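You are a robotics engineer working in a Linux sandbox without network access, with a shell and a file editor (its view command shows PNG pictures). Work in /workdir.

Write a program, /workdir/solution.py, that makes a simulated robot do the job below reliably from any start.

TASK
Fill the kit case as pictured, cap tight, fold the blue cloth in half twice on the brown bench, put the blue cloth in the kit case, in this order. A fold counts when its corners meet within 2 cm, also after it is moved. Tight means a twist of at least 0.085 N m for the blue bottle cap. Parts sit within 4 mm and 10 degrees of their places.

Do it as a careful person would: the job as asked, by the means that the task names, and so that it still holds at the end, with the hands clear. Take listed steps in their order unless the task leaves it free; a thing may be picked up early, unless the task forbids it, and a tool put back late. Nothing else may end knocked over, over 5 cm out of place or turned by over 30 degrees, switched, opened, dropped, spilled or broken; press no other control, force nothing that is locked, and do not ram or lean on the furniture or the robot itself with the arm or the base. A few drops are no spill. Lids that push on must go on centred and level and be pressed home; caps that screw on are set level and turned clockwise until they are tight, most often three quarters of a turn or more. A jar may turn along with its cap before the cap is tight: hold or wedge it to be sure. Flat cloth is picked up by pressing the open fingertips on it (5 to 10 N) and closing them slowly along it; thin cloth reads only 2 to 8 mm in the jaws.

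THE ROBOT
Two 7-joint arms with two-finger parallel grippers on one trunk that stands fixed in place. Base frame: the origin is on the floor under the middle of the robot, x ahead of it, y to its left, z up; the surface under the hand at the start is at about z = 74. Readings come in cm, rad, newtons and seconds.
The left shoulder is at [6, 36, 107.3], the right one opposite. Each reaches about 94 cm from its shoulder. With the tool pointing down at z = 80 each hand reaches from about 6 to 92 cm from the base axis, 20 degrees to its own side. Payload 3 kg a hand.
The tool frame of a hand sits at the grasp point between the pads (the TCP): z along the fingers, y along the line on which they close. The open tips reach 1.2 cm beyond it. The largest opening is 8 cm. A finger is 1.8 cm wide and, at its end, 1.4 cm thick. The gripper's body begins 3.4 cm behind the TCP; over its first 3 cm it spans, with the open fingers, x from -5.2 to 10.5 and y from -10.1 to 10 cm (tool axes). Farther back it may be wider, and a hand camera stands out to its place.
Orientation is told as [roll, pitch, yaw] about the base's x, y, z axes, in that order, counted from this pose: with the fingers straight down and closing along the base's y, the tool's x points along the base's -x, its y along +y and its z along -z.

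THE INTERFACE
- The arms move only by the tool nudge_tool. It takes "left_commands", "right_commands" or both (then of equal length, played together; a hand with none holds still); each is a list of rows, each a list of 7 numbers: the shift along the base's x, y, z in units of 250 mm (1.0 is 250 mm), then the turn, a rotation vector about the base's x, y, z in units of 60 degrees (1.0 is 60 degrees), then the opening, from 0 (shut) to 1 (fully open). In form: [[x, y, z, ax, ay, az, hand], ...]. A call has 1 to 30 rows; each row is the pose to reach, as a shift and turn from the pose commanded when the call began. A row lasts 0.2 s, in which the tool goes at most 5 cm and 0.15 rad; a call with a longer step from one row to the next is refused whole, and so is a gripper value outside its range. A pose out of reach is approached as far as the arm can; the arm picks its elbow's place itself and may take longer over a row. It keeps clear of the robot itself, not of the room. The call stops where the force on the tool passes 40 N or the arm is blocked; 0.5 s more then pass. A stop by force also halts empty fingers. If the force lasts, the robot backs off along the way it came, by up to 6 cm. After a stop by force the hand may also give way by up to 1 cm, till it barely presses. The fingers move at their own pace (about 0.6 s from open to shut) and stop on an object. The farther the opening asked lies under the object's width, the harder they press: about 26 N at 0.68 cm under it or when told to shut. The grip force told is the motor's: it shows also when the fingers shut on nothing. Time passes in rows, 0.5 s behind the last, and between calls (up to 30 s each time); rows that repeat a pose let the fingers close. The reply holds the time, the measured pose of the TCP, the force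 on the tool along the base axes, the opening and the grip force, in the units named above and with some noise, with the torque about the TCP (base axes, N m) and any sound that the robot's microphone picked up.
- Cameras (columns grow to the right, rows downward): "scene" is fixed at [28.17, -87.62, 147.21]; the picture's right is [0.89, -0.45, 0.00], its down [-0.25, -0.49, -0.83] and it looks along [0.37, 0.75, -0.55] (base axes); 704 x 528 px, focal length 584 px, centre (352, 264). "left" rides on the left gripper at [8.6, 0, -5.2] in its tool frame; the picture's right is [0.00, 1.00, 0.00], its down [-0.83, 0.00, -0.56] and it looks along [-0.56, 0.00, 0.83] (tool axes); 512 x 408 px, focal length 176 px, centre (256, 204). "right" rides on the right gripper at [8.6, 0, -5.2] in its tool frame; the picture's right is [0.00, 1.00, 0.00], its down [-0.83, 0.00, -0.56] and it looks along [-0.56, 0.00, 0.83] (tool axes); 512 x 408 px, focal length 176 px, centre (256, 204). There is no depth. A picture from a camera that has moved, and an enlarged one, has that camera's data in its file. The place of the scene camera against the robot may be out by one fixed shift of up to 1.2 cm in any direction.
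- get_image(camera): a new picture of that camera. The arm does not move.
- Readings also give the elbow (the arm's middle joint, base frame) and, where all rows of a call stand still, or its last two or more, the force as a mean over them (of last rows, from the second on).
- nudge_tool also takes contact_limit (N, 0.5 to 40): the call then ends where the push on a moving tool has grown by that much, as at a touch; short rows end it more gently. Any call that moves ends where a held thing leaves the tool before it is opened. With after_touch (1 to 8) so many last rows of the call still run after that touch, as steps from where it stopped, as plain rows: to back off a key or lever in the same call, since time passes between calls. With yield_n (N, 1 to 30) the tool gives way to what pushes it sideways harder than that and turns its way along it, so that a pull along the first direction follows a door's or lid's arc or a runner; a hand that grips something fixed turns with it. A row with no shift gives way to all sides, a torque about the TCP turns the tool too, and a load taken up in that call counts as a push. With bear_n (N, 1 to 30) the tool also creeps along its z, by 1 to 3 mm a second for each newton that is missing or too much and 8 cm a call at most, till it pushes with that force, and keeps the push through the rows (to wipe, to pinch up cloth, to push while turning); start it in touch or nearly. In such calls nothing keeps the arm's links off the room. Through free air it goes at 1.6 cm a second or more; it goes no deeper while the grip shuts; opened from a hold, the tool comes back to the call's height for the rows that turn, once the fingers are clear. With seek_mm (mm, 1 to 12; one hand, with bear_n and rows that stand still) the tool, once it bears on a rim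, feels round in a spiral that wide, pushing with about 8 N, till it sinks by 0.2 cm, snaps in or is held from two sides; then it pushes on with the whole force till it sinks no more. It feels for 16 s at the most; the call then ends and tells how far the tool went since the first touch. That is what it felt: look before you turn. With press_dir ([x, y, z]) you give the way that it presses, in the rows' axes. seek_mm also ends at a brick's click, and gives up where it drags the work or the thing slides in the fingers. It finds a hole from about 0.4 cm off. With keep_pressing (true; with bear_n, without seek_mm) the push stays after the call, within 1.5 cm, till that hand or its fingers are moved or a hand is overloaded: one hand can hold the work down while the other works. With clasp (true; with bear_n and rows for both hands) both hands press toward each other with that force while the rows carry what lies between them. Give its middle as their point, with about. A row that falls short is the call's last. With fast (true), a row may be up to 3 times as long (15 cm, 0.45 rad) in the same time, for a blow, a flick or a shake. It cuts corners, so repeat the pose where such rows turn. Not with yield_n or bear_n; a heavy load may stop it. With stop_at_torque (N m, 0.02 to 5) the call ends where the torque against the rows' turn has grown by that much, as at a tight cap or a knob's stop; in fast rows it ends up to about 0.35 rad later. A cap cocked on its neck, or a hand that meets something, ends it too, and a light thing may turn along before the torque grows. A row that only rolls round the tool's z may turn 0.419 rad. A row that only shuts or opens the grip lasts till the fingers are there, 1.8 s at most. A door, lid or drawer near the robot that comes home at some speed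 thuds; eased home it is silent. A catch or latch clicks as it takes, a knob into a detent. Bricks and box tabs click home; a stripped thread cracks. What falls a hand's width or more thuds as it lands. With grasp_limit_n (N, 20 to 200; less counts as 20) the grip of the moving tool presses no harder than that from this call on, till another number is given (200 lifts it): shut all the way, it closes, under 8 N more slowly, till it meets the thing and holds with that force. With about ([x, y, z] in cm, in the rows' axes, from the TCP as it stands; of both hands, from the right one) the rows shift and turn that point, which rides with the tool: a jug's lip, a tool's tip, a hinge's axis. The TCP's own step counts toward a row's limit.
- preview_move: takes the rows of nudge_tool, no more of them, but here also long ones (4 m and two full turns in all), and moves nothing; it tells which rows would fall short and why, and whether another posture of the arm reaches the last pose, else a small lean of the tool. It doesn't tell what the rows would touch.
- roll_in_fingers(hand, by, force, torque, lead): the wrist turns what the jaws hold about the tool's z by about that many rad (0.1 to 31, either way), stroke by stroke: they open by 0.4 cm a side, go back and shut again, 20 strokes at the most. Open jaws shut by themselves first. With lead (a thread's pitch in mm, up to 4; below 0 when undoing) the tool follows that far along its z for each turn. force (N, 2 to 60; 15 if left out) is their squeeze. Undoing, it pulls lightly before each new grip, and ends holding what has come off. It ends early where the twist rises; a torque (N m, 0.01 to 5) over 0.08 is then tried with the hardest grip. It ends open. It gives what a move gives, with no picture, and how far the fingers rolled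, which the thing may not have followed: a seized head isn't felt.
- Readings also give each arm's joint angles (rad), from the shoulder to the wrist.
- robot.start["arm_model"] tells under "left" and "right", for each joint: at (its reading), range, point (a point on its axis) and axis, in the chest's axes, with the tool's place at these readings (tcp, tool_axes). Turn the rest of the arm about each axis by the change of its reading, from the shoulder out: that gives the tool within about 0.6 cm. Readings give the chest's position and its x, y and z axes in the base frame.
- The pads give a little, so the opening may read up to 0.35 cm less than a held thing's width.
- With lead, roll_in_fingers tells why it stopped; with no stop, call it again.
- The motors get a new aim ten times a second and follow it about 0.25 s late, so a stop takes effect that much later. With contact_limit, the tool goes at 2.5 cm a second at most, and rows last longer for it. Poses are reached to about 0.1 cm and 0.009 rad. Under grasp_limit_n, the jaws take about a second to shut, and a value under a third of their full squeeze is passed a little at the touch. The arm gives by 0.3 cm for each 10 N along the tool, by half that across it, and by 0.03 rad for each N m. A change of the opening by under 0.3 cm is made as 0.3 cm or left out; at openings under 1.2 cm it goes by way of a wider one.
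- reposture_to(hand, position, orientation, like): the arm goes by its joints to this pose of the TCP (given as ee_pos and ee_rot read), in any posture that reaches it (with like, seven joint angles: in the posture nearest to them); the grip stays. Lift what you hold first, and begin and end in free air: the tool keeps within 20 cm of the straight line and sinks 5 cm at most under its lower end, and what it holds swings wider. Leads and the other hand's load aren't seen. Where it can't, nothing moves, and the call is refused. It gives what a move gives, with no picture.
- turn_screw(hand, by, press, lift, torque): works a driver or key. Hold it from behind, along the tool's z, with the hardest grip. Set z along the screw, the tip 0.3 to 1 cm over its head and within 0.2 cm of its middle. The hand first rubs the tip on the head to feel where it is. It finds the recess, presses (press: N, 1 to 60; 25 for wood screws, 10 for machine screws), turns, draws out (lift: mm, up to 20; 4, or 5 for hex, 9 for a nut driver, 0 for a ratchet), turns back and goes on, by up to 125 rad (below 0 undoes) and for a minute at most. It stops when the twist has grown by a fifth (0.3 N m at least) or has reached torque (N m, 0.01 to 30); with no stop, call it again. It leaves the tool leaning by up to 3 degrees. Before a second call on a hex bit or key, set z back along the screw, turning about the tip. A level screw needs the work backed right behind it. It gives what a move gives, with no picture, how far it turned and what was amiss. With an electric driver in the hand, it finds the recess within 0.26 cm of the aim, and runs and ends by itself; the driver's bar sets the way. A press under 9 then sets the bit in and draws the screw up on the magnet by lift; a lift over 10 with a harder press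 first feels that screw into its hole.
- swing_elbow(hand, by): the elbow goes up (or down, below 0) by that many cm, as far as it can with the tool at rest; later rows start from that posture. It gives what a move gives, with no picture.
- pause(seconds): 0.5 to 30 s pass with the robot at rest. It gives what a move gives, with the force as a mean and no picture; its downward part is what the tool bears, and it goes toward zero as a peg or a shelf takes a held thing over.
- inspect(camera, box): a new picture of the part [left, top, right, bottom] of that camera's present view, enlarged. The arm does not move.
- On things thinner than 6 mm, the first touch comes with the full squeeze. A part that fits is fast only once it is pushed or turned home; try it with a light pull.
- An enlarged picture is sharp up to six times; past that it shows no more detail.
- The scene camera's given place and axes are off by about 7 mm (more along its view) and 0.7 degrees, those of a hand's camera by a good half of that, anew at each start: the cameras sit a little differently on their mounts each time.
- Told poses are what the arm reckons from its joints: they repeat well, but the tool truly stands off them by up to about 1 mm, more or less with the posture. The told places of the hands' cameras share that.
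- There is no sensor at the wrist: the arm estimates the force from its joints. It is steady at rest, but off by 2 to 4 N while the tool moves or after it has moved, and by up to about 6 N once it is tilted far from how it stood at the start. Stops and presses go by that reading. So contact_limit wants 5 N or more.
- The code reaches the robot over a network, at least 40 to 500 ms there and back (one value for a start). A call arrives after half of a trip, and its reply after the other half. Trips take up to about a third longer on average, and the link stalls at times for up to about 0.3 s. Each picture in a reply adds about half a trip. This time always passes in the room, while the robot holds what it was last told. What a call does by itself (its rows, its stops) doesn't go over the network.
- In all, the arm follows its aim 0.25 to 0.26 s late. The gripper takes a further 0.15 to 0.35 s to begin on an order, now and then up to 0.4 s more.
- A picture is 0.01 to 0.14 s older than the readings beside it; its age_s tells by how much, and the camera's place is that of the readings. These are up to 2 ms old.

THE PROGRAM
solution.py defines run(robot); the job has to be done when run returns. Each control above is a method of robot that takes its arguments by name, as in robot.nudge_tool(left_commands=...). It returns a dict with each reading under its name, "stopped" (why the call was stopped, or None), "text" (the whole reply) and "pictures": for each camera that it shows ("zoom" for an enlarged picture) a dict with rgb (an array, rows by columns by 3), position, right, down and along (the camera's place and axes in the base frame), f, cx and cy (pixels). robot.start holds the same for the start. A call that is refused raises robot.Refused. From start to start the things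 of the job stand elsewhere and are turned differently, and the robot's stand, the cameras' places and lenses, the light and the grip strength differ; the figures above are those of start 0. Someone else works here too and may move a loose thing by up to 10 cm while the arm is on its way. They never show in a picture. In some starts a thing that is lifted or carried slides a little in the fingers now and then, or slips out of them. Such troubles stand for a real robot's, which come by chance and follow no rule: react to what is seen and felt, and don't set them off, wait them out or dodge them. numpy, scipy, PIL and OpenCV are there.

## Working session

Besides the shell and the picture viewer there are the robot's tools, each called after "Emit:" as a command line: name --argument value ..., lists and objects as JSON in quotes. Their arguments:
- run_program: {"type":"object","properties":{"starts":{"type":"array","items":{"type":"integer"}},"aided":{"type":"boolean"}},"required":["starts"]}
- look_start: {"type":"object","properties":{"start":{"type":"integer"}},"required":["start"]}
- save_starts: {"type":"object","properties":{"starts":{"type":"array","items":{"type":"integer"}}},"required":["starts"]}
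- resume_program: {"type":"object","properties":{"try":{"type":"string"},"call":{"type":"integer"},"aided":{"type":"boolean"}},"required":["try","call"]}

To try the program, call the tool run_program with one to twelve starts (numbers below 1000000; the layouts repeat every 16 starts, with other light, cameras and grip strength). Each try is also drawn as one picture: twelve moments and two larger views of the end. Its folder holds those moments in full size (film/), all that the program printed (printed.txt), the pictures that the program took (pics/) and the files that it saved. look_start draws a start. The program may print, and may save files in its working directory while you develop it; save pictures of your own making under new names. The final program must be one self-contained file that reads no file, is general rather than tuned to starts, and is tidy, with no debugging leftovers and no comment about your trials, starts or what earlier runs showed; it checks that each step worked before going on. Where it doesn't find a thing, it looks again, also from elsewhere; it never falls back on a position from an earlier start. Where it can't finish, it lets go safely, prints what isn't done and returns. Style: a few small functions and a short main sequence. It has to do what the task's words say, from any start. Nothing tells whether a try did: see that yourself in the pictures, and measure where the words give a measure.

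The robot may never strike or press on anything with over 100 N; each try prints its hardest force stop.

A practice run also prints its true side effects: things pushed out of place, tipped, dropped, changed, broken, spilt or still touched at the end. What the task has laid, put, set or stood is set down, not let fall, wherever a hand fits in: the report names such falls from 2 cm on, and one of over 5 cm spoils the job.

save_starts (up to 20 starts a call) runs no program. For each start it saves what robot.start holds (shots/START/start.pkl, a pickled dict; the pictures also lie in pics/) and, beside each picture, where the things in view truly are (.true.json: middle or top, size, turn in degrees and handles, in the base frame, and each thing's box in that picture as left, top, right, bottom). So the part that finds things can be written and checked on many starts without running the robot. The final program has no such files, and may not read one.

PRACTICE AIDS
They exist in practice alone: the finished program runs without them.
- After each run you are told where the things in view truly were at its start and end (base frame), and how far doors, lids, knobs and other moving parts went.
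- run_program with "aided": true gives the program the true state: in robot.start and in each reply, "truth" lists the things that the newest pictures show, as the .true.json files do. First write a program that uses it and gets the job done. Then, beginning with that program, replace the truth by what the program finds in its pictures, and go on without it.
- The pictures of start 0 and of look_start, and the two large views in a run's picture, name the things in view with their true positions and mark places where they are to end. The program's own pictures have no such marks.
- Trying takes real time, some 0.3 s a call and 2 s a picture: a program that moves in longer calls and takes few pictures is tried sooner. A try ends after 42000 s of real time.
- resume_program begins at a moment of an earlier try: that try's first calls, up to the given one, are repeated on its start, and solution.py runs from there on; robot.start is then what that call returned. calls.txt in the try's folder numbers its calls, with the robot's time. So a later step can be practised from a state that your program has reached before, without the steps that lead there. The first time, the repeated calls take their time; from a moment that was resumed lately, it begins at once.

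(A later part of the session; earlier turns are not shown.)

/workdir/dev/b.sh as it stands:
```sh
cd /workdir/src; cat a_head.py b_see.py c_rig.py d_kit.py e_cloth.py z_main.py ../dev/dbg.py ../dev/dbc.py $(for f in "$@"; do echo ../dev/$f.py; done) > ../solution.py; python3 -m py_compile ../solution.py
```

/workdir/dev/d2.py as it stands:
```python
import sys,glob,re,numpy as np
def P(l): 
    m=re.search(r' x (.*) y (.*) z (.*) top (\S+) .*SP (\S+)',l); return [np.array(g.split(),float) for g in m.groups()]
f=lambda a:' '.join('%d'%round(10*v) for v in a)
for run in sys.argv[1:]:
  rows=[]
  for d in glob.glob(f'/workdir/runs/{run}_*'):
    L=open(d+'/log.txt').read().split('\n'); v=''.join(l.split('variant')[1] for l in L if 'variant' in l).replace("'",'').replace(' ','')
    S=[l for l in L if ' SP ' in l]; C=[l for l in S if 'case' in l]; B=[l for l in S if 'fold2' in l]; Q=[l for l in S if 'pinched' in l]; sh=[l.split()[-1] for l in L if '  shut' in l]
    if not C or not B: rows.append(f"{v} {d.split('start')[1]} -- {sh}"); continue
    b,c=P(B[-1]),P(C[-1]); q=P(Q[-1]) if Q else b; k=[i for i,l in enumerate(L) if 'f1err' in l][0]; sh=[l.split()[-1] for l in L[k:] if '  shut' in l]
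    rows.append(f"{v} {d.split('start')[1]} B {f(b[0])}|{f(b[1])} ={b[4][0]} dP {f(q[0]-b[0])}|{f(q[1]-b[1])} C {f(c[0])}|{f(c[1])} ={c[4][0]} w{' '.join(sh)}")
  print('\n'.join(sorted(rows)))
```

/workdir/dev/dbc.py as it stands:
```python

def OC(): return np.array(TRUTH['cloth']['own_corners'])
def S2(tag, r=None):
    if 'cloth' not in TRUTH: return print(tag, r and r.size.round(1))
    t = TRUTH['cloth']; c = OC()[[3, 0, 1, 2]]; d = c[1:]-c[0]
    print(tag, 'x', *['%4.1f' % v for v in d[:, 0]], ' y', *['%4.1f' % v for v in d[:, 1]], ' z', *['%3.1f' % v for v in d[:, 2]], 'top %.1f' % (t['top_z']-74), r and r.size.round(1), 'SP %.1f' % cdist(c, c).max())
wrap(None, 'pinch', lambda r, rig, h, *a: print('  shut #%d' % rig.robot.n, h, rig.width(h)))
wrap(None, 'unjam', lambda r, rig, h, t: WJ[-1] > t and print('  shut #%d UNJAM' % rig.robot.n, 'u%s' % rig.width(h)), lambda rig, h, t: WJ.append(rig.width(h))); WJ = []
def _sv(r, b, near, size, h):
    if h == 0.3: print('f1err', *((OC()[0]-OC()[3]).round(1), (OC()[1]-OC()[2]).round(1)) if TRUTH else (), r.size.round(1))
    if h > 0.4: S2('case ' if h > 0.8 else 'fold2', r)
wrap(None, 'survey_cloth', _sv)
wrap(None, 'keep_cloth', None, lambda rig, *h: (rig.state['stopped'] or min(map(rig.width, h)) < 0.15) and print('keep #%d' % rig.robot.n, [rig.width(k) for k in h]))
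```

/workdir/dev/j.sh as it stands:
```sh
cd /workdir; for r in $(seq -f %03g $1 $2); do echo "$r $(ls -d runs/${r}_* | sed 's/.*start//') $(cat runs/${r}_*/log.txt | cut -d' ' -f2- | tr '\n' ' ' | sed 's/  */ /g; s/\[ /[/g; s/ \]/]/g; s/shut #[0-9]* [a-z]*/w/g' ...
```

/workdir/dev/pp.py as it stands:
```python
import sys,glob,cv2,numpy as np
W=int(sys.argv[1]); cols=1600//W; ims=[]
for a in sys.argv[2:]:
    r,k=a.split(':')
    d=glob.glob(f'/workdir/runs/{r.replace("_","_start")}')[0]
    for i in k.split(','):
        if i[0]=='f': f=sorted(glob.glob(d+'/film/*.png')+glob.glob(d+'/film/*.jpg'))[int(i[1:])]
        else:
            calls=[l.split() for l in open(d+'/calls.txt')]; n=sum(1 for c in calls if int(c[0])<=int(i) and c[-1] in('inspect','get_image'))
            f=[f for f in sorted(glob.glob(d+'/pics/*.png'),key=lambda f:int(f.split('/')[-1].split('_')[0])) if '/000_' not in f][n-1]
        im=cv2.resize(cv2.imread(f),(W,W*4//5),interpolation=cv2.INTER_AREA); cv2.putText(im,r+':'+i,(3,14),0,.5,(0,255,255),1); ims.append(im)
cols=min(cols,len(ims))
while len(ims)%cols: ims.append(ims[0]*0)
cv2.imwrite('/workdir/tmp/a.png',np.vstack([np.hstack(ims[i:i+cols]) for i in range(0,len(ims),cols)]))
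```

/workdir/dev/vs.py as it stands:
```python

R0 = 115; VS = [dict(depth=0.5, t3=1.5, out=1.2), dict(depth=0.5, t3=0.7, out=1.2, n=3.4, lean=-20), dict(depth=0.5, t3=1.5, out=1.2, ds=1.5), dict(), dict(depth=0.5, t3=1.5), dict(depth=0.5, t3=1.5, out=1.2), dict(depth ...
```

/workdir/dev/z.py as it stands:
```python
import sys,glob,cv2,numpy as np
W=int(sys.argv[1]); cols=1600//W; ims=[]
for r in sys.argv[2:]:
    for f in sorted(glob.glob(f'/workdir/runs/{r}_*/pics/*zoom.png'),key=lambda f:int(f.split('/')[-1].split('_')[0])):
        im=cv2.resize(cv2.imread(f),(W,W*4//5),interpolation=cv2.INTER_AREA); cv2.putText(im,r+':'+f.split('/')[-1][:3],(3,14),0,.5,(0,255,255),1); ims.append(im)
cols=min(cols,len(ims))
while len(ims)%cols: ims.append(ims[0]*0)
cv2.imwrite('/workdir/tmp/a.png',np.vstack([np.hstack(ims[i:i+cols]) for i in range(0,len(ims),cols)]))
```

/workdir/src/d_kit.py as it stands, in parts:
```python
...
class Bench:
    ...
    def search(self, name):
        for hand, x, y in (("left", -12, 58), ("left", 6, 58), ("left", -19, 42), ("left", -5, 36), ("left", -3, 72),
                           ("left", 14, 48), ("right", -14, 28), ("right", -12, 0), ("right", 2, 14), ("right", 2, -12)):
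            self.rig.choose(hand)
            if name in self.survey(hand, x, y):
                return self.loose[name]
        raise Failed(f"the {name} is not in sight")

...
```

Emit:
run_program --starts '[32,35,36,37,42,44,45,48,52,53,60,61]' --aided true

```text
start 32: the program ran to its end; ended at 245 s after 107 calls; force stops 0; side effects: none; picture: runs/123_start32/film.png
truly, at the start (base frame, cm): silver dip bottle middle [71.6, 45.4, 77.6], turned 162.0 degrees; red polish pot middle [42.6, 40.7, 76.1], turned 57.0 degrees; round brush middle [70.7, 36.8, 79.2], turned 89.0 degrees; blue bottle cap middle [42.3, 31.1, 74.8], turned 29.0 degrees; white pot lid middle [52.6, 33.1, 74.5], turned 79.0 degrees; blue cloth middle [51.8, 6.5, 74.0], its own corners [[35.5, 21.6, 74.1], [36.8, -8.7, 74.1], [67.1, -8.0, 74.1], [65.9, 22.2, 74.1]], 100% lying open; brown bench top [64.0, 8.0, 74.0], turned -90.0 degrees; kit case top [46.0, -22.0, 74.4], turned -90.0 degrees; brush block middle [70.7, 36.8, 75.2], turned -91.0 degrees; kit case middle [49.0, -22.0, 75.5], turned -90.0 degrees
truly, at the end (base frame, cm): silver dip bottle middle [71.6, 45.4, 77.6], turned 162.0 degrees; red polish pot middle [42.6, 40.7, 76.1], turned 57.0 degrees; round brush middle [70.7, 36.8, 79.2], turned 89.0 degrees; blue bottle cap middle [42.3, 31.1, 74.8], turned 29.0 degrees; white pot lid middle [52.6, 33.1, 74.5], turned 79.0 degrees; blue cloth middle [45.2, -20.7, 74.9], its own corners [[37.5, -13.1, 74.6], [36.8, -16.5, 74.9], [36.3, -18.0, 74.8], [37.5, -13.2, 74.5]], 28% lying open; brown bench top [64.0, 8.0, 74.0], turned -90.0 degrees; kit case top [46.0, -22.0, 74.4], turned -90.0 degrees; kit case middle [49.0, -22.0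, 75.5], turned -90.0 degrees; care kit leaflet middle [84.4, -3.9, 87.3], turned -85.0 degrees; brush block middle [70.7, 36.8, 75.2], turned -91.0 degrees

start 35: the program ran to its end; ended at 254 s after 120 calls; force stops 0; side effects: none; picture: runs/123_start35/film.png
truly, at the start (base frame, cm): silver dip bottle middle [39.7, 26.0, 77.6], turned 147.0 degrees; red polish pot middle [69.7, 16.3, 76.2], turned 85.0 degrees; round brush middle [51.9, 34.3, 79.2], turned 119.0 degrees; blue bottle cap middle [64.9, 40.7, 74.8], turned 70.0 degrees; white pot lid middle [40.7, 39.2, 74.5], turned 68.0 degrees; blue cloth middle [57.2, 5.3, 74.0], its own corners [[40.7, 20.2, 74.1], [42.4, -10.0, 74.1], [72.7, -9.0, 74.1], [71.1, 21.2, 74.1]], 100% lying open; brown bench top [64.0, 3.0, 74.0], turned -90.0 degrees; kit case top [46.0, -27.0, 74.4], turned -90.0 degrees; care kit leaflet middle [83.7, -9.0, 87.3], turned -94.0 degrees; kit case middle [49.0, -27.0, 75.5], turned -90.0 degrees; brush block middle [51.9, 34.3, 75.2], turned -61.0 degrees
truly, at the end (base frame, cm): silver dip bottle middle [39.7, 26.0, 77.6], turned 147.0 degrees; red polish pot middle [61.6, 14.8, 76.1], turned 86.0 degrees; round brush middle [51.9, 34.3, 79.2], turned 119.0 degrees; blue bottle cap middle [64.9, 40.7, 74.8], turned 70.0 degrees; white pot lid middle [40.7, 39.2, 74.5], turned 68.0 degrees; blue cloth middle [45.1, -27.3, 75.3], its own corners [[37.9, -21.1, 74.6], [38.2, -21.2, 75.1], [37.8, -22.5, 75.2], [37.3, -20.9, 74.6]], 22% lying open; brown bench top [64.0, 3.0, 74.0], turned -90.0 degrees; kit case top [46.0, -27.0, 74.4], turned -90.0 degrees; kit case middle [49.0, -27.0, 75.5], turned -90.0 degrees; brush block middle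 [51.9, 34.3, 75.2], turned -61.0 degrees; care kit leaflet middle [83.7, -9.0, 87.3], turned -94.0 degrees

start 36: the program ran to its end; ended at 226 s after 115 calls; force stops 0; side effects: none; picture: runs/123_start36/film.png
truly, at the start (base frame, cm): silver dip bottle middle [42.5, 38.1, 77.6], turned -62.0 degrees; red polish pot middle [51.6, 26.2, 76.1], turned -141.0 degrees; round brush middle [58.8, 34.0, 79.2], turned 97.0 degrees; blue bottle cap middle [57.8, 27.0, 74.8], turned -94.0 degrees; white pot lid middle [41.2, 30.8, 74.5], turned 141.0 degrees; blue cloth middle [49.1, 2.2, 74.0], its own corners [[33.4, 17.9, 74.1], [33.5, -12.3, 74.1], [63.8, -12.9, 74.1], [63.8, 17.4, 74.1]], 100% lying open; brown bench top [64.0, 3.0, 74.0], turned -90.0 degrees; kit case top [46.0, -27.0, 74.4], turned -90.0 degrees; brush block middle [58.8, 34.0, 75.2], turned -83.0 degrees; kit case middle [49.0, -27.0, 75.5], turned -90.0 degrees; care kit leaflet middle [85.4, 14.3, 87.3], turned -95.0 degrees
truly, at the end (base frame, cm): silver dip bottle middle [42.5, 38.1, 77.6], turned -62.0 degrees; red polish pot middle [51.6, 26.2, 76.1], turned -141.0 degrees; round brush middle [58.8, 34.0, 79.2], turned 97.0 degrees; blue bottle cap middle [57.8, 27.0, 74.8], turned -94.0 degrees; white pot lid middle [41.2, 30.8, 74.5], turned 141.0 degrees; blue cloth middle [45.1, -26.0, 75.3], its own corners [[37.1, -23.9, 74.5], [36.5, -22.7, 74.5], [36.3, -22.0, 74.5], [38.0, -17.5, 74.5]], 26% lying open; brown bench top [64.0, 3.0, 74.0], turned -90.0 degrees; kit case top [46.0, -27.0, 74.4], turned -90.0 degrees; kit case middle [49.0, -27.0, 75.5], turned -90.0 degrees; brush block middle [58.8, 34.0, 75.2], turned -83.0 degrees

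start 37: the program ran to its end; ended at 269 s after 114 calls; force stops 1, the hardest at 56 N; side effects: none; picture: runs/123_start37/film.png
truly, at the start (base frame, cm): silver dip bottle middle [51.9, 21.5, 77.6], turned 180.0 degrees; red polish pot middle [71.7, 29.1, 76.1], turned -112.0 degrees; round brush middle [54.9, 28.1, 79.2], turned 83.0 degrees; blue bottle cap middle [68.2, 19.9, 74.8], turned -161.0 degrees; white pot lid middle [49.5, 36.3, 74.5], turned -71.0 degrees; blue cloth middle [60.0, -1.9, 74.0], its own corners [[43.7, 13.2, 74.1], [45.0, -17.1, 74.1], [75.3, -16.4, 74.1], [74.1, 13.9, 74.1]], 100% lying open; brown bench top [69.0, -2.0, 74.0], turned -90.0 degrees; kit case top [51.0, -32.0, 74.4], turned -90.0 degrees; brush block middle [54.9, 28.1, 75.2], turned -97.0 degrees; kit case middle [54.0, -32.0, 75.5], turned -90.0 degrees; care kit leaflet middle [88.3, 3.4, 87.3], turned -96.0 degrees
truly, at the end (base frame, cm): silver dip bottle middle [48.6, 26.2, 75.8], turned -171.0 degrees; red polish pot middle [71.7, 29.1, 76.1], turned -112.0 degrees; round brush middle [54.9, 28.2, 79.2], turned 83.0 degrees; blue bottle cap middle [68.2, 19.9, 74.8], turned -161.0 degrees; white pot lid middle [49.5, 36.3, 74.5], turned -71.0 degrees; blue cloth middle [50.5, -31.7, 75.4], its own corners [[42.8, -26.3, 74.5], [42.6, -26.4, 75.0], [42.4, -27.2, 75.1], [43.1, -26.1, 74.5]], 23% lying open; brown bench top [69.0, -2.0, 74.0], turned -90.0 degrees; kit case top [51.0, -32.0, 74.4], turned -90.0 degrees; kit case middle [54.0, -32.0, 75.5], turned -90.0 degrees; brush block middle [54.9, 28.2, 75.2], turned -97.0 degrees

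start 42: the program ran to its end; ended at 260 s after 116 calls; force stops 0; side effects: none; picture: runs/123_start42/film.png
truly, at the start (base frame, cm): silver dip bottle middle [39.0, 36.7, 77.6], turned -144.0 degrees; red polish pot middle [48.9, 32.5, 76.1], turned -74.0 degrees; round brush middle [51.5, 39.3, 79.2], turned 96.0 degrees; blue bottle cap middle [42.9, 53.5, 74.8], turned 52.0 degrees; white pot lid middle [35.7, 28.6, 74.5], turned -115.0 degrees; blue cloth middle [53.0, 6.7, 74.0], its own corners [[36.9, 22.0, 74.1], [37.7, -8.2, 74.1], [68.1, -8.0, 74.1], [67.3, 22.2, 74.1]], 100% lying open; brown bench top [64.0, 8.0, 74.0], turned -90.0 degrees; kit case top [46.0, -22.0, 74.4], turned -90.0 degrees; brush block middle [51.5, 39.3, 75.2], turned -84.0 degrees; kit case middle [49.0, -22.0, 75.5], turned -90.0 degrees; care kit leaflet middle [82.1, 19.5, 87.3], turned -103.0 degrees
truly, at the end (base frame, cm): silver dip bottle middle [39.0, 36.7, 77.6], turned -144.0 degrees; red polish pot middle [48.9, 32.5, 76.1], turned -74.0 degrees; round brush middle [51.5, 39.3, 79.2], turned 96.0 degrees; blue bottle cap middle [42.9, 53.5, 74.8], turned 52.0 degrees; white pot lid middle [35.7, 28.6, 74.5], turned -115.0 degrees; blue cloth middle [45.7, -22.2, 75.3], its own corners [[38.2, -17.7, 74.6], [37.9, -14.8, 74.9], [37.4, -16.3, 75.3], [38.3, -17.8, 74.5]], 25% lying open; brown bench top [64.0, 8.0, 74.0], turned -90.0 degrees; kit case top [46.0, -22.0, 74.4], turned -90.0 degrees; kit case middle [49.0, -22.0, 75.5], turned -90.0 degrees; brush block middle [51.5, 39.3, 75.2], turned -84.0 degrees

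start 44: the program ran to its end; ended at 231 s after 106 calls; force stops 0; side effects: none; picture: runs/123_start44/film.png
truly, at the start (base frame, cm): silver dip bottle middle [64.6, 27.8, 77.6], turned -18.0 degrees; red polish pot middle [48.7, 21.5, 76.1], turned 161.0 degrees; round brush middle [70.7, 20.5, 79.2], turned 67.0 degrees; blue bottle cap middle [58.5, 32.6, 74.8], turned -101.0 degrees; white pot lid middle [44.9, 28.4, 74.5], turned -148.0 degrees; blue cloth middle [49.7, -7.0, 74.0], its own corners [[31.3, 5.4, 74.1], [37.2, -24.3, 74.1], [67.1, -18.9, 74.1], [61.2, 10.8, 74.1]], 100% lying open; brown bench top [64.0, -7.0, 74.0], turned -90.0 degrees; kit case top [46.0, -37.0, 74.4], turned -90.0 degrees; brush block middle [70.7, 20.5, 75.2], turned -113.0 degrees; kit case middle [49.0, -37.0, 75.5], turned -90.0 degrees; care kit leaflet middle [84.4, -12.4, 87.3], turned -87.0 degrees
truly, at the end (base frame, cm): silver dip bottle middle [64.6, 27.8, 77.6], turned -18.0 degrees; red polish pot middle [48.7, 21.5, 76.1], turned 161.0 degrees; round brush middle [70.7, 20.5, 79.2], turned 67.0 degrees; blue bottle cap middle [58.5, 32.6, 74.8], turned -101.0 degrees; white pot lid middle [44.9, 28.4, 74.5], turned -148.0 degrees; blue cloth middle [45.8, -37.6, 75.2], its own corners [[37.5, -31.7, 74.7], [37.6, -31.9, 75.2], [37.8, -33.2, 75.3], [38.4, -31.6, 74.5]], 23% lying open; brown bench top [64.0, -7.0, 74.0], turned -90.0 degrees; kit case top [46.0, -37.0, 74.4], turned -90.0 degrees; kit case middle [49.0, -37.0, 75.5], turned -90.0 degrees; care kit leaflet middle [84.4, -12.4, 87.3], turned -87.0 degrees

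start 45: the program ran to its end; ended at 259 s after 112 calls; force stops 0; side effects: none; picture: runs/123_start45/film.png
truly, at the start (base frame, cm): silver dip bottle middle [49.0, 33.4, 77.6], turned 43.0 degrees; red polish pot middle [53.9, 23.8, 76.1], turned -135.0 degrees; round brush middle [63.9, 19.2, 79.2], turned 95.0 degrees; blue bottle cap middle [47.2, 21.2, 74.8], turned 39.0 degrees; white pot lid middle [64.5, 34.8, 74.5], turned 169.0 degrees; blue cloth middle [57.0, -3.2, 74.0], its own corners [[39.2, 10.2, 74.1], [43.6, -19.8, 74.1], [73.7, -16.0, 74.1], [69.4, 13.9, 74.1]], 100% lying open; brown bench top [69.0, -2.0, 74.0], turned -90.0 degrees; kit case top [51.0, -32.0, 74.4], turned -90.0 degrees; brush block middle [63.9, 19.2, 75.2], turned -85.0 degrees; kit case middle [54.0, -32.0, 75.5], turned -90.0 degrees; care kit leaflet middle [88.5, 1.6, 87.3], turned -79.0 degrees
truly, at the end (base frame, cm): silver dip bottle middle [49.0, 33.4, 77.6], turned 43.0 degrees; red polish pot middle [53.9, 23.8, 76.1], turned -135.0 degrees; round brush middle [63.9, 19.2, 79.2], turned 95.0 degrees; blue bottle cap middle [47.2, 21.2, 74.8], turned 39.0 degrees; white pot lid middle [64.5, 34.8, 74.5], turned 169.0 degrees; blue cloth middle [49.9, -31.3, 75.3], its own corners [[41.9, -28.1, 74.6], [42.0, -28.3, 74.7], [41.6, -28.4, 74.7], [43.4, -21.6, 74.5]], 26% lying open; brown bench top [69.0, -2.0, 74.0], turned -90.0 degrees; kit case top [51.0, -32.0, 74.4], turned -90.0 degrees; kit case middle [54.0, -32.0, 75.5], turned -90.0 degrees

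start 48: the program ran to its end; ended at 262 s after 110 calls; force stops 0; side effects: none; picture: runs/123_start48/film.png
truly, at the start (base frame, cm): silver dip bottle middle [71.6, 45.4, 77.6], turned 162.0 degrees; red polish pot middle [42.6, 40.7, 76.1], turned 57.0 degrees; round brush middle [70.7, 36.8, 79.2], turned 89.0 degrees; blue bottle cap middle [42.3, 31.1, 74.8], turned 29.0 degrees; white pot lid middle [52.6, 33.1, 74.5], turned 79.0 degrees; blue cloth middle [51.8, 6.5, 74.0], its own corners [[35.5, 21.6, 74.1], [36.8, -8.7, 74.1], [67.1, -8.0, 74.1], [65.9, 22.2, 74.1]], 100% lying open; brown bench top [64.0, 8.0, 74.0], turned -90.0 degrees; kit case top [46.0, -22.0, 74.4], turned -90.0 degrees; care kit leaflet middle [84.4, -3.9, 87.3], turned -85.0 degrees; brush block middle [70.7, 36.8, 75.2], turned -91.0 degrees; kit case middle [49.0, -22.0, 75.5], turned -90.0 degrees
truly, at the end (base frame, cm): silver dip bottle middle [71.6, 45.4, 77.6], turned 162.0 degrees; red polish pot middle [42.6, 40.7, 76.1], turned 57.0 degrees; round brush middle [70.7, 36.8, 79.2], turned 89.0 degrees; blue bottle cap middle [42.3, 31.1, 74.8], turned 29.0 degrees; white pot lid middle [52.6, 33.1, 74.5], turned 79.0 degrees; blue cloth middle [45.9, -22.2, 75.2], its own corners [[38.5, -16.3, 74.6], [38.5, -16.6, 74.9], [37.2, -17.9, 74.8], [38.5, -16.2, 74.5]], 22% lying open; brown bench top [64.0, 8.0, 74.0], turned -90.0 degrees; kit case top [46.0, -22.0, 74.4], turned -90.0 degrees; kit case middle [49.0, -22.0, 75.5], turned -90.0 degrees; care kit leaflet middle [84.4, -3.9, 87.3], turned -85.0 degrees; brush block middle [70.7, 36.8, 75.2], turned -91.0 degrees

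start 52: the program ran to its end; ended at 234 s after 116 calls; force stops 0; side effects: none; picture: runs/123_start52/film.png
truly, at the start (base frame, cm): silver dip bottle middle [42.5, 38.1, 77.6], turned -62.0 degrees; red polish pot middle [51.6, 26.2, 76.1], turned -141.0 degrees; round brush middle [58.8, 34.0, 79.2], turned 97.0 degrees; blue bottle cap middle [57.8, 27.0, 74.8], turned -94.0 degrees; white pot lid middle [41.2, 30.8, 74.5], turned 141.0 degrees; blue cloth middle [49.1, 2.2, 74.0], its own corners [[33.4, 17.9, 74.1], [33.5, -12.3, 74.1], [63.8, -12.9, 74.1], [63.8, 17.4, 74.1]], 100% lying open; brown bench top [64.0, 3.0, 74.0], turned -90.0 degrees; kit case top [46.0, -27.0, 74.4], turned -90.0 degrees; brush block middle [58.8, 34.0, 75.2], turned -83.0 degrees; kit case middle [49.0, -27.0, 75.5], turned -90.0 degrees; care kit leaflet middle [85.4, 14.3, 87.3], turned -95.0 degrees
truly, at the end (base frame, cm): silver dip bottle middle [42.5, 38.1, 77.6], turned -62.0 degrees; red polish pot middle [51.6, 26.2, 76.1], turned -141.0 degrees; round brush middle [58.8, 34.0, 79.2], turned 97.0 degrees; blue bottle cap middle [57.8, 27.0, 74.8], turned -94.0 degrees; white pot lid middle [41.2, 30.8, 74.5], turned 141.0 degrees; blue cloth middle [46.0, -26.9, 75.3], its own corners [[38.4, -21.1, 74.6], [38.7, -21.3, 75.1], [37.6, -22.5, 74.9], [38.4, -20.9, 74.5]], 23% lying open; brown bench top [64.0, 3.0, 74.0], turned -90.0 degrees; kit case top [46.0, -27.0, 74.4], turned -90.0 degrees; kit case middle [49.0, -27.0, 75.5], turned -90.0 degrees; brush block middle [58.8, 34.0, 75.2], turned -83.0 degrees

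start 53: the program ran to its end; ended at 284 s after 117 calls; force stops 1, the hardest at 40 N; side effects: none; picture: runs/123_start53/film.png
truly, at the start (base frame, cm): silver dip bottle middle [51.9, 21.6, 77.6], turned 180.0 degrees; red polish pot middle [71.7, 29.1, 76.1], turned -112.0 degrees; round brush middle [54.9, 28.2, 79.2], turned 83.0 degrees; blue bottle cap middle [68.2, 20.0, 74.8], turned -161.0 degrees; white pot lid middle [49.5, 36.3, 74.5], turned -71.0 degrees; blue cloth middle [60.0, -1.9, 74.0], its own corners [[43.7, 13.2, 74.1], [45.0, -17.1, 74.1], [75.3, -16.3, 74.1], [74.1, 13.9, 74.1]], 100% lying open; brown bench top [69.0, -2.0, 74.0], turned -90.0 degrees; kit case top [51.0, -32.0, 74.4], turned -90.0 degrees; brush block middle [54.9, 28.2, 75.2], turned -97.0 degrees; kit case middle [54.0, -32.0, 75.5], turned -90.0 degrees; care kit leaflet middle [88.3, 3.5, 87.3], turned -96.0 degrees
truly, at the end (base frame, cm): silver dip bottle middle [51.9, 21.8, 77.6], turned 178.0 degrees; red polish pot middle [71.7, 29.1, 76.1], turned -112.0 degrees; round brush middle [54.9, 28.2, 79.2], turned 83.0 degrees; blue bottle cap middle [68.2, 20.0, 74.8], turned -161.0 degrees; white pot lid middle [49.5, 36.3, 74.5], turned -71.0 degrees; blue cloth middle [50.9, -32.0, 75.2], its own corners [[44.2, -25.4, 74.6], [43.5, -25.5, 75.0], [43.3, -26.6, 75.1], [42.9, -25.7, 74.5]], 24% lying open; brown bench top [69.0, -2.0, 74.0], turned -90.0 degrees; kit case top [51.0, -32.0, 74.4], turned -90.0 degrees; kit case middle [54.0, -32.0, 75.5], turned -90.0 degrees; brush block middle [54.9, 28.2, 75.2], turned -97.0 degrees

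start 60: the program ran to its end; ended at 245 s after 111 calls; force stops 0; side effects: none; picture: runs/123_start60/film.png
truly, at the start (base frame, cm): silver dip bottle middle [64.6, 27.9, 77.6], turned -18.0 degrees; red polish pot middle [48.7, 21.5, 76.1], turned 161.0 degrees; round brush middle [70.7, 20.5, 79.2], turned 67.0 degrees; blue bottle cap middle [58.5, 32.6, 74.8], turned -101.0 degrees; white pot lid middle [44.9, 28.4, 74.5], turned -148.0 degrees; blue cloth middle [49.7, -7.0, 74.0], its own corners [[31.3, 5.4, 74.1], [37.2, -24.3, 74.1], [67.1, -18.9, 74.1], [61.2, 10.8, 74.1]], 100% lying open; brown bench top [64.0, -7.0, 74.0], turned -90.0 degrees; kit case top [46.0, -37.0, 74.4], turned -90.0 degrees; care kit leaflet middle [84.4, -12.3, 87.3], turned -87.0 degrees; kit case middle [49.0, -37.0, 75.5], turned -90.0 degrees; brush block middle [70.7, 20.5, 75.2], turned -113.0 degrees
truly, at the end (base frame, cm): silver dip bottle middle [64.6, 27.9, 77.6], turned -18.0 degrees; red polish pot middle [48.7, 21.5, 76.1], turned 161.0 degrees; round brush middle [70.7, 20.5, 79.2], turned 67.0 degrees; blue bottle cap middle [58.5, 32.6, 74.8], turned -101.0 degrees; white pot lid middle [44.9, 28.4, 74.5], turned -148.0 degrees; blue cloth middle [45.6, -36.0, 75.5], its own corners [[38.5, -30.8, 74.6], [38.2, -29.5, 75.0], [37.8, -30.7, 75.1], [37.3, -31.0, 74.5]], 23% lying open; brown bench top [64.0, -7.0, 74.0], turned -90.0 degrees; kit case top [46.0, -37.0, 74.4], turned -90.0 degrees; kit case middle [49.0, -37.0, 75.5], turned -90.0 degrees; care kit leaflet middle [84.4, -12.3, 87.3], turned -87.0 degrees

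start 61: the program ran to its end; ended at 273 s after 110 calls; force stops 0; side effects: none; picture: runs/123_start61/film.png
truly, at the start (base frame, cm): silver dip bottle middle [49.0, 33.4, 77.6], turned 43.0 degrees; red polish pot middle [53.9, 23.8, 76.1], turned -135.0 degrees; round brush middle [63.9, 19.2, 79.2], turned 95.0 degrees; blue bottle cap middle [47.2, 21.2, 74.8], turned 39.0 degrees; white pot lid middle [64.5, 34.8, 74.5], turned 169.0 degrees; blue cloth middle [57.0, -3.2, 74.0], its own corners [[39.2, 10.2, 74.1], [43.6, -19.8, 74.1], [73.7, -16.0, 74.1], [69.4, 13.9, 74.1]], 100% lying open; brown bench top [69.0, -2.0, 74.0], turned -90.0 degrees; kit case top [51.0, -32.0, 74.4], turned -90.0 degrees; brush block middle [63.9, 19.2, 75.2], turned -85.0 degrees; kit case middle [54.0, -32.0, 75.5], turned -90.0 degrees
truly, at the end (base frame, cm): silver dip bottle middle [49.0, 33.4, 77.6], turned 43.0 degrees; red polish pot middle [53.9, 23.8, 76.1], turned -135.0 degrees; round brush middle [63.9, 19.2, 79.2], turned 95.0 degrees; blue bottle cap middle [47.2, 21.2, 74.8], turned 39.0 degrees; white pot lid middle [64.5, 34.8, 74.5], turned 169.0 degrees; blue cloth middle [49.4, -29.5, 75.5], its own corners [[40.6, -25.3, 74.8], [41.8, -24.8, 75.1], [42.2, -25.8, 75.1], [42.1, -21.6, 74.6]], 24% lying open; brown bench top [69.0, -2.0, 74.0], turned -90.0 degrees; kit case top [51.0, -32.0, 74.4], turned -90.0 degrees; kit case middle [54.0, -32.0, 75.5], turned -90.0 degrees
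```

```bash
cd /workdir; python3 dev/d2.py 123 | cut -c1-200; grep -E 'crease|FAIL|STOP|Trying' runs/123_*/log.txt | sed 's/runs.123_start//; s/.log.txt:[0-9]*//' | cut -c1-150
```

```text
{} 32 B 4 0 3|8 24 25 =2.5 dP 3 3 -3|6 5 -8 C 0 -7 -12|1 -33 -48 =5.0 w0.27 0.3
{} 35 B 6 7 -3|3 3 -3 =1.6 dP -1 -3 -7|0 -2 -14 C 6 9 5|-2 -3 -16 =1.8 w0.35 0.48
{} 36 B 11 3 8|8 20 28 =2.9 dP 0 0 -1|0 -1 0 C -9 -15 -17|-64 -52 -45 =6.5 w0.23 0.72
{} 37 B 7 2 0|5 7 4 =0.9 dP -1 -1 0|1 0 -6 C -3 -5 -7|-2 -3 -11 =1.4 w0.34 0.49
{} 42 B 2 5 39|6 32 -42 =9.1 dP 0 2 -35|0 2 65 C -1 -4 -9|1 30 15 =3.1 w1.15 u0.28 0.43
{} 44 B 4 -1 4|7 5 0 =1.0 dP 0 -1 -5|1 0 -7 C -9 -8 -6|-1 -3 -16 =1.9 w0.23 0.37
{} 45 B 3 3 9|7 9 9 =1.5 dP -1 -1 -6|0 0 -5 C -15 -14 -18|-65 -67 -68 =7.0 w0.96 u0.26 0.64
{} 48 B 7 3 1|5 4 1 =1.0 dP -1 -1 -9|0 0 -9 C 0 0 -13|-1 -4 -17 =2.2 w0.35 0.48
{} 52 B 4 2 0|3 2 -2 =0.9 dP -2 -2 -5|1 0 -5 C 0 3 -8|-2 -4 -16 =1.8 w0.47 0.43
{} 53 B 19 2 3|10 7 5 =2.1 dP -2 -1 -4|0 0 -8 C 13 6 4|3 2 -9 =1.6 w0.83 u0.25 0.4
{} 60 B 7 0 2|5 16 18 =1.8 dP 0 0 -5|1 1 -11 C 12 9 5|2 15 3 =1.8 w1.02 u0.24 0.48
{} 61 B 0 7 15|11 9 4 =1.7 dP 0 -1 -6|0 1 -7 C -15 -3 1|-37 -32 -42 =4.2 w1.04 u0.23 0.36
32 crease #80 [1.28 1.48 1.79] w 0.27 v [14.53 15.24 14.99  7.79] z [0.1 0.1 3.9 1.2]
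35 crease #91 [-0.05  0.67  0.85] w 0.34 v [14.71 15.02 14.23  5.64] z [0.1 0.2 3.3 3.2]
36 crease #88 [0.88 0.74 1.33] w 0.23 v [14.44 15.27 14.57  7.18] z [0.1 0.1 3.2 1.4]
37 STOP #83 stopped in row 13 (left hand): the force on the tool passed its limit at 56 N (the readings are from after the stop); the commande
37 crease #85 [0.53 0.94 1.35] w 0.34 v [14.7  15.21 12.55  6.35] z [0.1 0.3 5.  0.4]
42 crease #89 [1.35 2.14 2.47] w 0.25 v [14.55 15.06  6.63  6.25] z [0.1 0.1 3.5 0.3]
44 crease #78 [0.09 0.66 0.66] w 0.23 v [14.66 15.37 14.59  7.21] z [0.1 0.3 2.9 2.2]
45 crease #81 [0.83 0.79 0.88] w 0.26 v [14.51 15.22 15.06  6.98] z [0.1 0.1 2.6 0.7]
48 crease #82 [0.11 0.67 0.78] w 0.35 v [14.71 15.21  7.34  6.04] z [0.1 0.4 4.2 0.7]
52 crease #91 [0.04 0.77 1.15] w 0.43 v [14.74 15.04 12.84  6.14] z [0.1 0.3 4.4 0.5]
53 crease #88 [0.56 0.67 1.01] w 0.23 v [14.44 15.34 14.14  6.55] z [0.1 0.3 3.6 0.9]
53 STOP #90 stopped in row 2 (left hand): the force on the tool passed its limit at 40 N (the readings are from after the stop); the commanded
60 crease #84 [1.31 1.39 1.93] w 0.24 v [14.82 15.43 14.86  7.75] z [0.1 0.1 3.9 0.8]
61 crease #83 [0.38 0.64 0.78] w 0.23 v [14.56 15.66 14.84  7.26] z [0.1 0.2 3.2 1.3]
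```

```bash
cd /workdir; cat > dev/pk.py <<'E'
import sys,re,glob,subprocess
W,run,which=sys.argv[1:4]; a=[]
for s in sys.argv[4:]:
    L=[l for l in open(f'/workdir/runs/{run}_start{s}/log.txt') if '  shut' in l]
    n=[int(re.search(r'#(\d+)',l).group(1)) for l in L]
    k=[i for i,l in enumerate(L) if 'right' in l][-1]
    a.append(f'{run}_{s}:'+(f'{n[k]-4},{n[-1]+1}' if which=='3' else f'{n[2]-4},{n[k-1]+1}'))
subprocess.run(['python3','/workdir/dev/pp.py',W]+a)
E
python3 dev/pk.py 266 123 3 32 36 45 61 44 53 35 48 52; grep shut runs/123_start{32,36,45,61}/log.txt | grep right | awk 'NR%2==0'
```

```text
runs/123_start32/log.txt:227   shut #100 right 0.3
runs/123_start36/log.txt:209   shut #106 right 0.72
runs/123_start45/log.txt:236   shut #102 right 0.64
runs/123_start61/log.txt:251   shut #101 right 0.36
```

View /workdir/tmp/a.png

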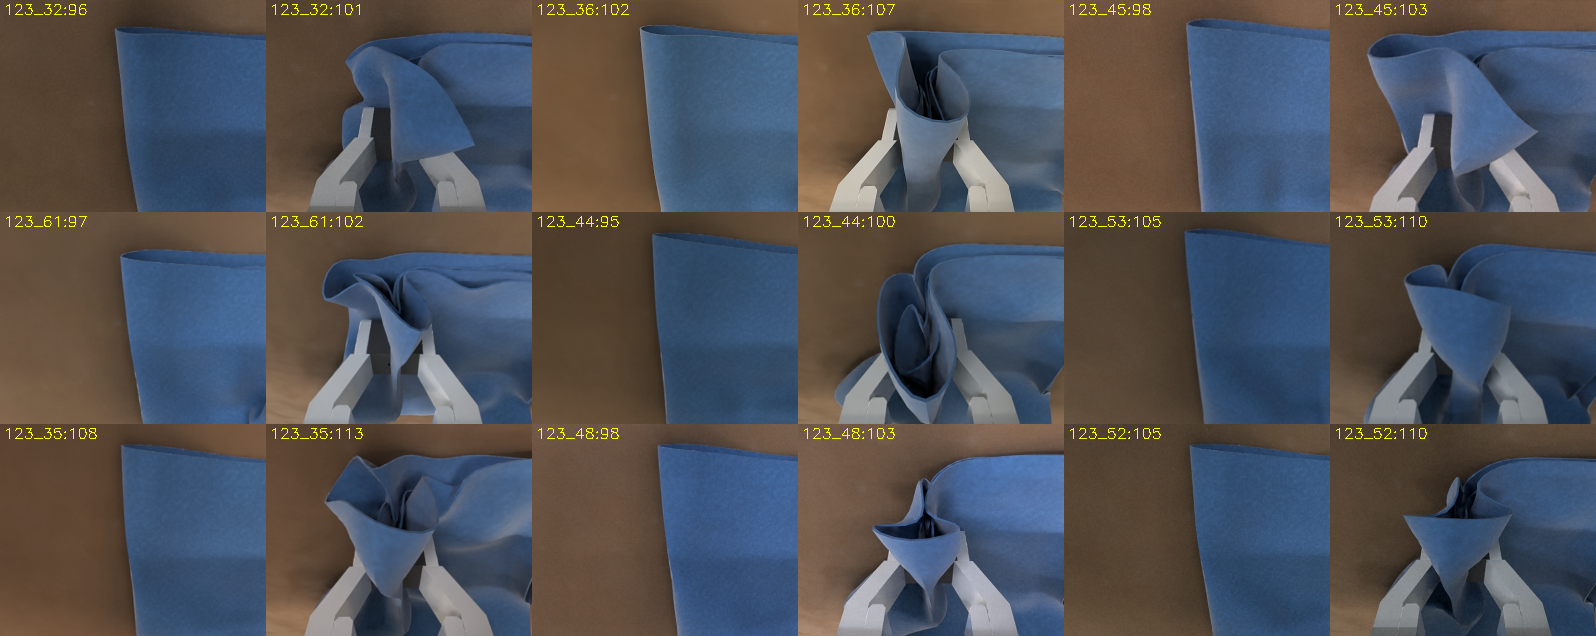

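```bash
cd /workdir; echo "
R0 = 124; VS = [dict(depth=0.45, t3=-1.5), dict(depth=0.35, t3=-2.5)]" > dev/vs.py
sh dev/b.sh m h0 vs w4
```

```text
(no output)
```

Emit:
resume_program --try "123_start45" --call 98 --aided true

```text
start 45: the program ran to its end; ended at 253 s after 13 calls; force stops 0; side effects: none; picture: runs/124_start45/film.png
truly, at the start (base frame, cm): silver dip bottle middle [49.0, 33.4, 77.6], turned 43.0 degrees; red polish pot middle [53.9, 23.8, 76.1], turned -135.0 degrees; round brush middle [63.9, 19.2, 79.2], turned 95.0 degrees; blue bottle cap middle [47.2, 21.2, 74.8], turned 39.0 degrees; white pot lid middle [64.5, 34.8, 74.5], turned 169.0 degrees; blue cloth middle [57.0, -3.2, 74.0], its own corners [[39.2, 10.2, 74.1], [43.6, -19.8, 74.1], [73.7, -16.0, 74.1], [69.4, 13.9, 74.1]], 100% lying open; brown bench top [69.0, -2.0, 74.0], turned -90.0 degrees; kit case top [51.0, -32.0, 74.4], turned -90.0 degrees; brush block middle [63.9, 19.2, 75.2], turned -85.0 degrees; kit case middle [54.0, -32.0, 75.5], turned -90.0 degrees; care kit leaflet middle [88.5, 1.6, 87.3], turned -79.0 degrees
truly, at the end (base frame, cm): silver dip bottle middle [49.0, 33.4, 77.6], turned 43.0 degrees; red polish pot middle [53.9, 23.8, 76.1], turned -135.0 degrees; round brush middle [63.9, 19.2, 79.2], turned 95.0 degrees; blue bottle cap middle [47.2, 21.2, 74.8], turned 39.0 degrees; white pot lid middle [64.5, 34.8, 74.5], turned 169.0 degrees; blue cloth middle [49.9, -31.4, 75.2], its own corners [[42.1, -25.5, 74.6], [42.1, -25.6, 75.1], [41.3, -27.2, 75.2], [42.3, -25.6, 74.5]], 24% lying open; brown bench top [69.0, -2.0, 74.0], turned -90.0 degrees; kit case top [51.0, -32.0, 74.4], turned -90.0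 degrees; kit case middle [54.0, -32.0, 75.5], turned -90.0 degrees
```

Emit:
resume_program --try "123_start45" --call 98 --aided true

```text
start 45: the program ran to its end; ended at 253 s after 13 calls; force stops 0; side effects: none; picture: runs/125_start45/film.png
truly, at the start (base frame, cm): silver dip bottle middle [49.0, 33.4, 77.6], turned 43.0 degrees; red polish pot middle [53.9, 23.8, 76.1], turned -135.0 degrees; round brush middle [63.9, 19.2, 79.2], turned 95.0 degrees; blue bottle cap middle [47.2, 21.2, 74.8], turned 39.0 degrees; white pot lid middle [64.5, 34.8, 74.5], turned 169.0 degrees; blue cloth middle [57.0, -3.2, 74.0], its own corners [[39.2, 10.2, 74.1], [43.6, -19.8, 74.1], [73.7, -16.0, 74.1], [69.4, 13.9, 74.1]], 100% lying open; brown bench top [69.0, -2.0, 74.0], turned -90.0 degrees; kit case top [51.0, -32.0, 74.4], turned -90.0 degrees; brush block middle [63.9, 19.2, 75.2], turned -85.0 degrees; kit case middle [54.0, -32.0, 75.5], turned -90.0 degrees; care kit leaflet middle [88.5, 1.6, 87.3], turned -79.0 degrees
truly, at the end (base frame, cm): silver dip bottle middle [49.0, 33.4, 77.6], turned 43.0 degrees; red polish pot middle [53.9, 23.8, 76.1], turned -135.0 degrees; round brush middle [63.9, 19.2, 79.2], turned 95.0 degrees; blue bottle cap middle [47.2, 21.2, 74.8], turned 39.0 degrees; white pot lid middle [64.5, 34.8, 74.5], turned 169.0 degrees; blue cloth middle [49.4, -31.1, 75.4], its own corners [[41.4, -25.5, 74.6], [41.6, -25.5, 75.3], [41.5, -27.2, 75.3], [41.6, -25.3, 74.5]], 22% lying open; brown bench top [69.0, -2.0, 74.0], turned -90.0 degrees; kit case top [51.0, -32.0, 74.4], turned -90.0 degrees; kit case middle [54.0, -32.0, 75.5], turned -90.0 degrees
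```

Emit:
resume_program --try "123_start61" --call 97 --aided true

```text
start 61: the program ran to its end; ended at 272 s after 13 calls; force stops 0; side effects: none; picture: runs/126_start61/film.png
truly, at the start (base frame, cm): silver dip bottle middle [49.0, 33.4, 77.6], turned 43.0 degrees; red polish pot middle [53.9, 23.8, 76.1], turned -135.0 degrees; round brush middle [63.9, 19.2, 79.2], turned 95.0 degrees; blue bottle cap middle [47.2, 21.2, 74.8], turned 39.0 degrees; white pot lid middle [64.5, 34.8, 74.5], turned 169.0 degrees; blue cloth middle [57.0, -3.2, 74.0], its own corners [[39.2, 10.2, 74.1], [43.6, -19.8, 74.1], [73.7, -16.0, 74.1], [69.4, 13.9, 74.1]], 100% lying open; brown bench top [69.0, -2.0, 74.0], turned -90.0 degrees; kit case top [51.0, -32.0, 74.4], turned -90.0 degrees; brush block middle [63.9, 19.2, 75.2], turned -85.0 degrees; kit case middle [54.0, -32.0, 75.5], turned -90.0 degrees
truly, at the end (base frame, cm): silver dip bottle middle [49.0, 33.4, 77.6], turned 43.0 degrees; red polish pot middle [53.9, 23.8, 76.1], turned -135.0 degrees; round brush middle [63.9, 19.2, 79.2], turned 95.0 degrees; blue bottle cap middle [47.2, 21.2, 74.8], turned 39.0 degrees; white pot lid middle [64.5, 34.8, 74.5], turned 169.0 degrees; blue cloth middle [50.2, -30.1, 74.9], its own corners [[41.7, -23.7, 74.5], [42.8, -23.4, 75.2], [42.7, -25.1, 75.2], [42.8, -23.4, 74.5]], 25% lying open; brown bench top [69.0, -2.0, 74.0], turned -90.0 degrees; kit case top [51.0, -32.0, 74.4], turned -90.0 degrees; kit case middle [54.0, -32.0, 75.5], turned -90.0 degrees
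```

Emit:
resume_program --try "123_start61" --call 97 --aided true

```text
start 61: the program ran to its end; ended at 272 s after 13 calls; force stops 0; side effects: none; picture: runs/127_start61/film.png
truly, at the start (base frame, cm): silver dip bottle middle [49.0, 33.4, 77.6], turned 43.0 degrees; red polish pot middle [53.9, 23.8, 76.1], turned -135.0 degrees; round brush middle [63.9, 19.2, 79.2], turned 95.0 degrees; blue bottle cap middle [47.2, 21.2, 74.8], turned 39.0 degrees; white pot lid middle [64.5, 34.8, 74.5], turned 169.0 degrees; blue cloth middle [57.0, -3.2, 74.0], its own corners [[39.2, 10.2, 74.1], [43.6, -19.8, 74.1], [73.7, -16.0, 74.1], [69.4, 13.9, 74.1]], 100% lying open; brown bench top [69.0, -2.0, 74.0], turned -90.0 degrees; kit case top [51.0, -32.0, 74.4], turned -90.0 degrees; brush block middle [63.9, 19.2, 75.2], turned -85.0 degrees; kit case middle [54.0, -32.0, 75.5], turned -90.0 degrees
truly, at the end (base frame, cm): silver dip bottle middle [49.0, 33.4, 77.6], turned 43.0 degrees; red polish pot middle [53.9, 23.8, 76.1], turned -135.0 degrees; round brush middle [63.9, 19.2, 79.2], turned 95.0 degrees; blue bottle cap middle [47.2, 21.2, 74.8], turned 39.0 degrees; white pot lid middle [64.5, 34.8, 74.5], turned 169.0 degrees; blue cloth middle [50.3, -31.1, 75.0], its own corners [[41.8, -25.0, 74.6], [42.8, -24.7, 75.1], [43.1, -26.2, 75.4], [42.8, -24.5, 74.5]], 25% lying open; brown bench top [69.0, -2.0, 74.0], turned -90.0 degrees; kit case top [51.0, -32.0, 74.4], turned -90.0 degrees; kit case middle [54.0, -32.0, 75.5], turned -90.0 degrees
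```

Emit:
resume_program --try "123_start32" --call 96 --aided true

```text
start 32: the program ran to its end; ended at 249 s after 16 calls; force stops 0; side effects: none; picture: runs/128_start32/film.png
truly, at the start (base frame, cm): silver dip bottle middle [71.6, 45.4, 77.6], turned 162.0 degrees; red polish pot middle [42.6, 40.7, 76.1], turned 57.0 degrees; round brush middle [70.7, 36.8, 79.2], turned 89.0 degrees; blue bottle cap middle [42.3, 31.1, 74.8], turned 29.0 degrees; white pot lid middle [52.6, 33.1, 74.5], turned 79.0 degrees; blue cloth middle [51.8, 6.5, 74.0], its own corners [[35.5, 21.6, 74.1], [36.8, -8.7, 74.1], [67.1, -8.0, 74.1], [65.9, 22.2, 74.1]], 100% lying open; brown bench top [64.0, 8.0, 74.0], turned -90.0 degrees; kit case top [46.0, -22.0, 74.4], turned -90.0 degrees; brush block middle [70.7, 36.8, 75.2], turned -91.0 degrees; kit case middle [49.0, -22.0, 75.5], turned -90.0 degrees
truly, at the end (base frame, cm): silver dip bottle middle [71.6, 45.4, 77.6], turned 162.0 degrees; red polish pot middle [42.6, 40.7, 76.1], turned 57.0 degrees; round brush middle [70.7, 36.8, 79.2], turned 89.0 degrees; blue bottle cap middle [42.3, 31.1, 74.8], turned 29.0 degrees; white pot lid middle [52.6, 33.1, 74.5], turned 79.0 degrees; blue cloth middle [44.7, -21.6, 75.2], its own corners [[36.2, -17.4, 74.5], [36.4, -16.2, 74.9], [35.9, -17.2, 75.2], [36.7, -17.2, 74.5]], 25% lying open; brown bench top [64.0, 8.0, 74.0], turned -90.0 degrees; kit case top [46.0, -22.0, 74.4], turned -90.0 degrees; kit case middle [49.0, -22.0, 75.5], turned -90.0 degrees; brush block middle [70.7, 36.8, 75.2], turned -91.0 degrees
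```

Emit:
resume_program --try "123_start32" --call 96 --aided true

```text
start 32: the program ran to its end; ended at 245 s after 13 calls; force stops 0; side effects: none; picture: runs/129_start32/film.png
truly, at the start (base frame, cm): silver dip bottle middle [71.6, 45.4, 77.6], turned 162.0 degrees; red polish pot middle [42.6, 40.7, 76.1], turned 57.0 degrees; round brush middle [70.7, 36.8, 79.2], turned 89.0 degrees; blue bottle cap middle [42.3, 31.1, 74.8], turned 29.0 degrees; white pot lid middle [52.6, 33.1, 74.5], turned 79.0 degrees; blue cloth middle [51.8, 6.5, 74.0], its own corners [[35.5, 21.6, 74.1], [36.8, -8.7, 74.1], [67.1, -8.0, 74.1], [65.9, 22.2, 74.1]], 100% lying open; brown bench top [64.0, 8.0, 74.0], turned -90.0 degrees; kit case top [46.0, -22.0, 74.4], turned -90.0 degrees; brush block middle [70.7, 36.8, 75.2], turned -91.0 degrees; kit case middle [49.0, -22.0, 75.5], turned -90.0 degrees
truly, at the end (base frame, cm): silver dip bottle middle [71.6, 45.4, 77.6], turned 162.0 degrees; red polish pot middle [42.6, 40.7, 76.1], turned 57.0 degrees; round brush middle [70.7, 36.8, 79.2], turned 89.0 degrees; blue bottle cap middle [42.3, 31.1, 74.8], turned 29.0 degrees; white pot lid middle [52.6, 33.1, 74.5], turned 79.0 degrees; blue cloth middle [44.8, -21.5, 75.2], its own corners [[36.3, -17.0, 74.5], [36.8, -14.9, 75.2], [36.5, -16.3, 75.2], [37.2, -16.5, 74.5]], 25% lying open; brown bench top [64.0, 8.0, 74.0], turned -90.0 degrees; kit case top [46.0, -22.0, 74.4], turned -90.0 degrees; kit case middle [49.0, -22.0, 75.5], turned -90.0 degrees; brush block middle [70.7, 36.8, 75.2], turned -91.0 degrees
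```

```bash
cd /workdir; sh dev/j.sh 124 129; python3 dev/z.py 266 124 125 126 127 128 129
```

```text
124 45 45 {'depth': 0.45, 't3': -1.5} z 75.35 F 12 w [0.38] x 0.2 0.2 -0.2 y 0.9 1.1 -0.3 z 0.0 0.8 1.0 top 4.1 None SP 1.6 case x -0.2 -0.2 -1.0 y 0.1 0.0 -1.6 z 0.1 0.6 0.7 top 3.8 None SP 2.0 
125 45 45 {'depth': 0.35, 't3': -2.5} z 75.40 F 7 w [0.61] x 0.3 0.4 0.1 y 0.8 1.0 -0.5 z 0.0 0.9 1.0 top 3.5 None SP 1.7 case x -0.2 0.0 -0.1 y -0.2 -0.2 -1.9 z 0.1 0.8 0.8 top 4.8 None SP 2.1 
126 61 61 {'depth': 0.45, 't3': -1.5} z 75.40 F 12 w [0.49] x 0.0 0.6 0.8 y 1.2 1.0 -0.3 z 0.1 0.8 0.7 top 3.3 None SP 1.8 case x -1.1 0.0 -0.1 y -0.3 0.0 -1.7 z 0.0 0.7 0.7 top 3.8 None SP 1.9 
127 61 61 {'depth': 0.35, 't3': -2.5} z 75.43 F 10 w [0.46] x -0.1 0.6 0.7 y 1.2 0.9 -0.5 z 0.0 0.9 0.9 top 3.4 None SP 2.1 case x -1.0 0.0 0.3 y -0.5 -0.2 -1.7 z 0.1 0.6 0.9 top 3.7 None SP 1.9 
128 32 32 {'depth': 0.45, 't3': -1.5} z 75.35 F 11 w [1.18, 0.46] x 0.3 0.1 -0.3 y 0.7 2.4 1.1 z 0.0 0.4 0.6 top 5.0 None SP 2.4 case x -0.5 -0.3 -0.8 y -0.2 1.0 0.0 z 0.0 0.4 0.7 top 4.2 None SP 1.3 
129 32 32 {'depth': 0.35, 't3': -2.5} z 75.42 F 8 w [0.42] x 0.2 0.0 -0.4 y 0.7 2.4 0.8 z 0.0 0.5 0.7 top 4.6 None SP 2.5 case x -0.9 -0.4 -0.7 y -0.5 1.6 0.2 z 0.0 0.7 0.7 top 4.1 None SP 2.3 
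```

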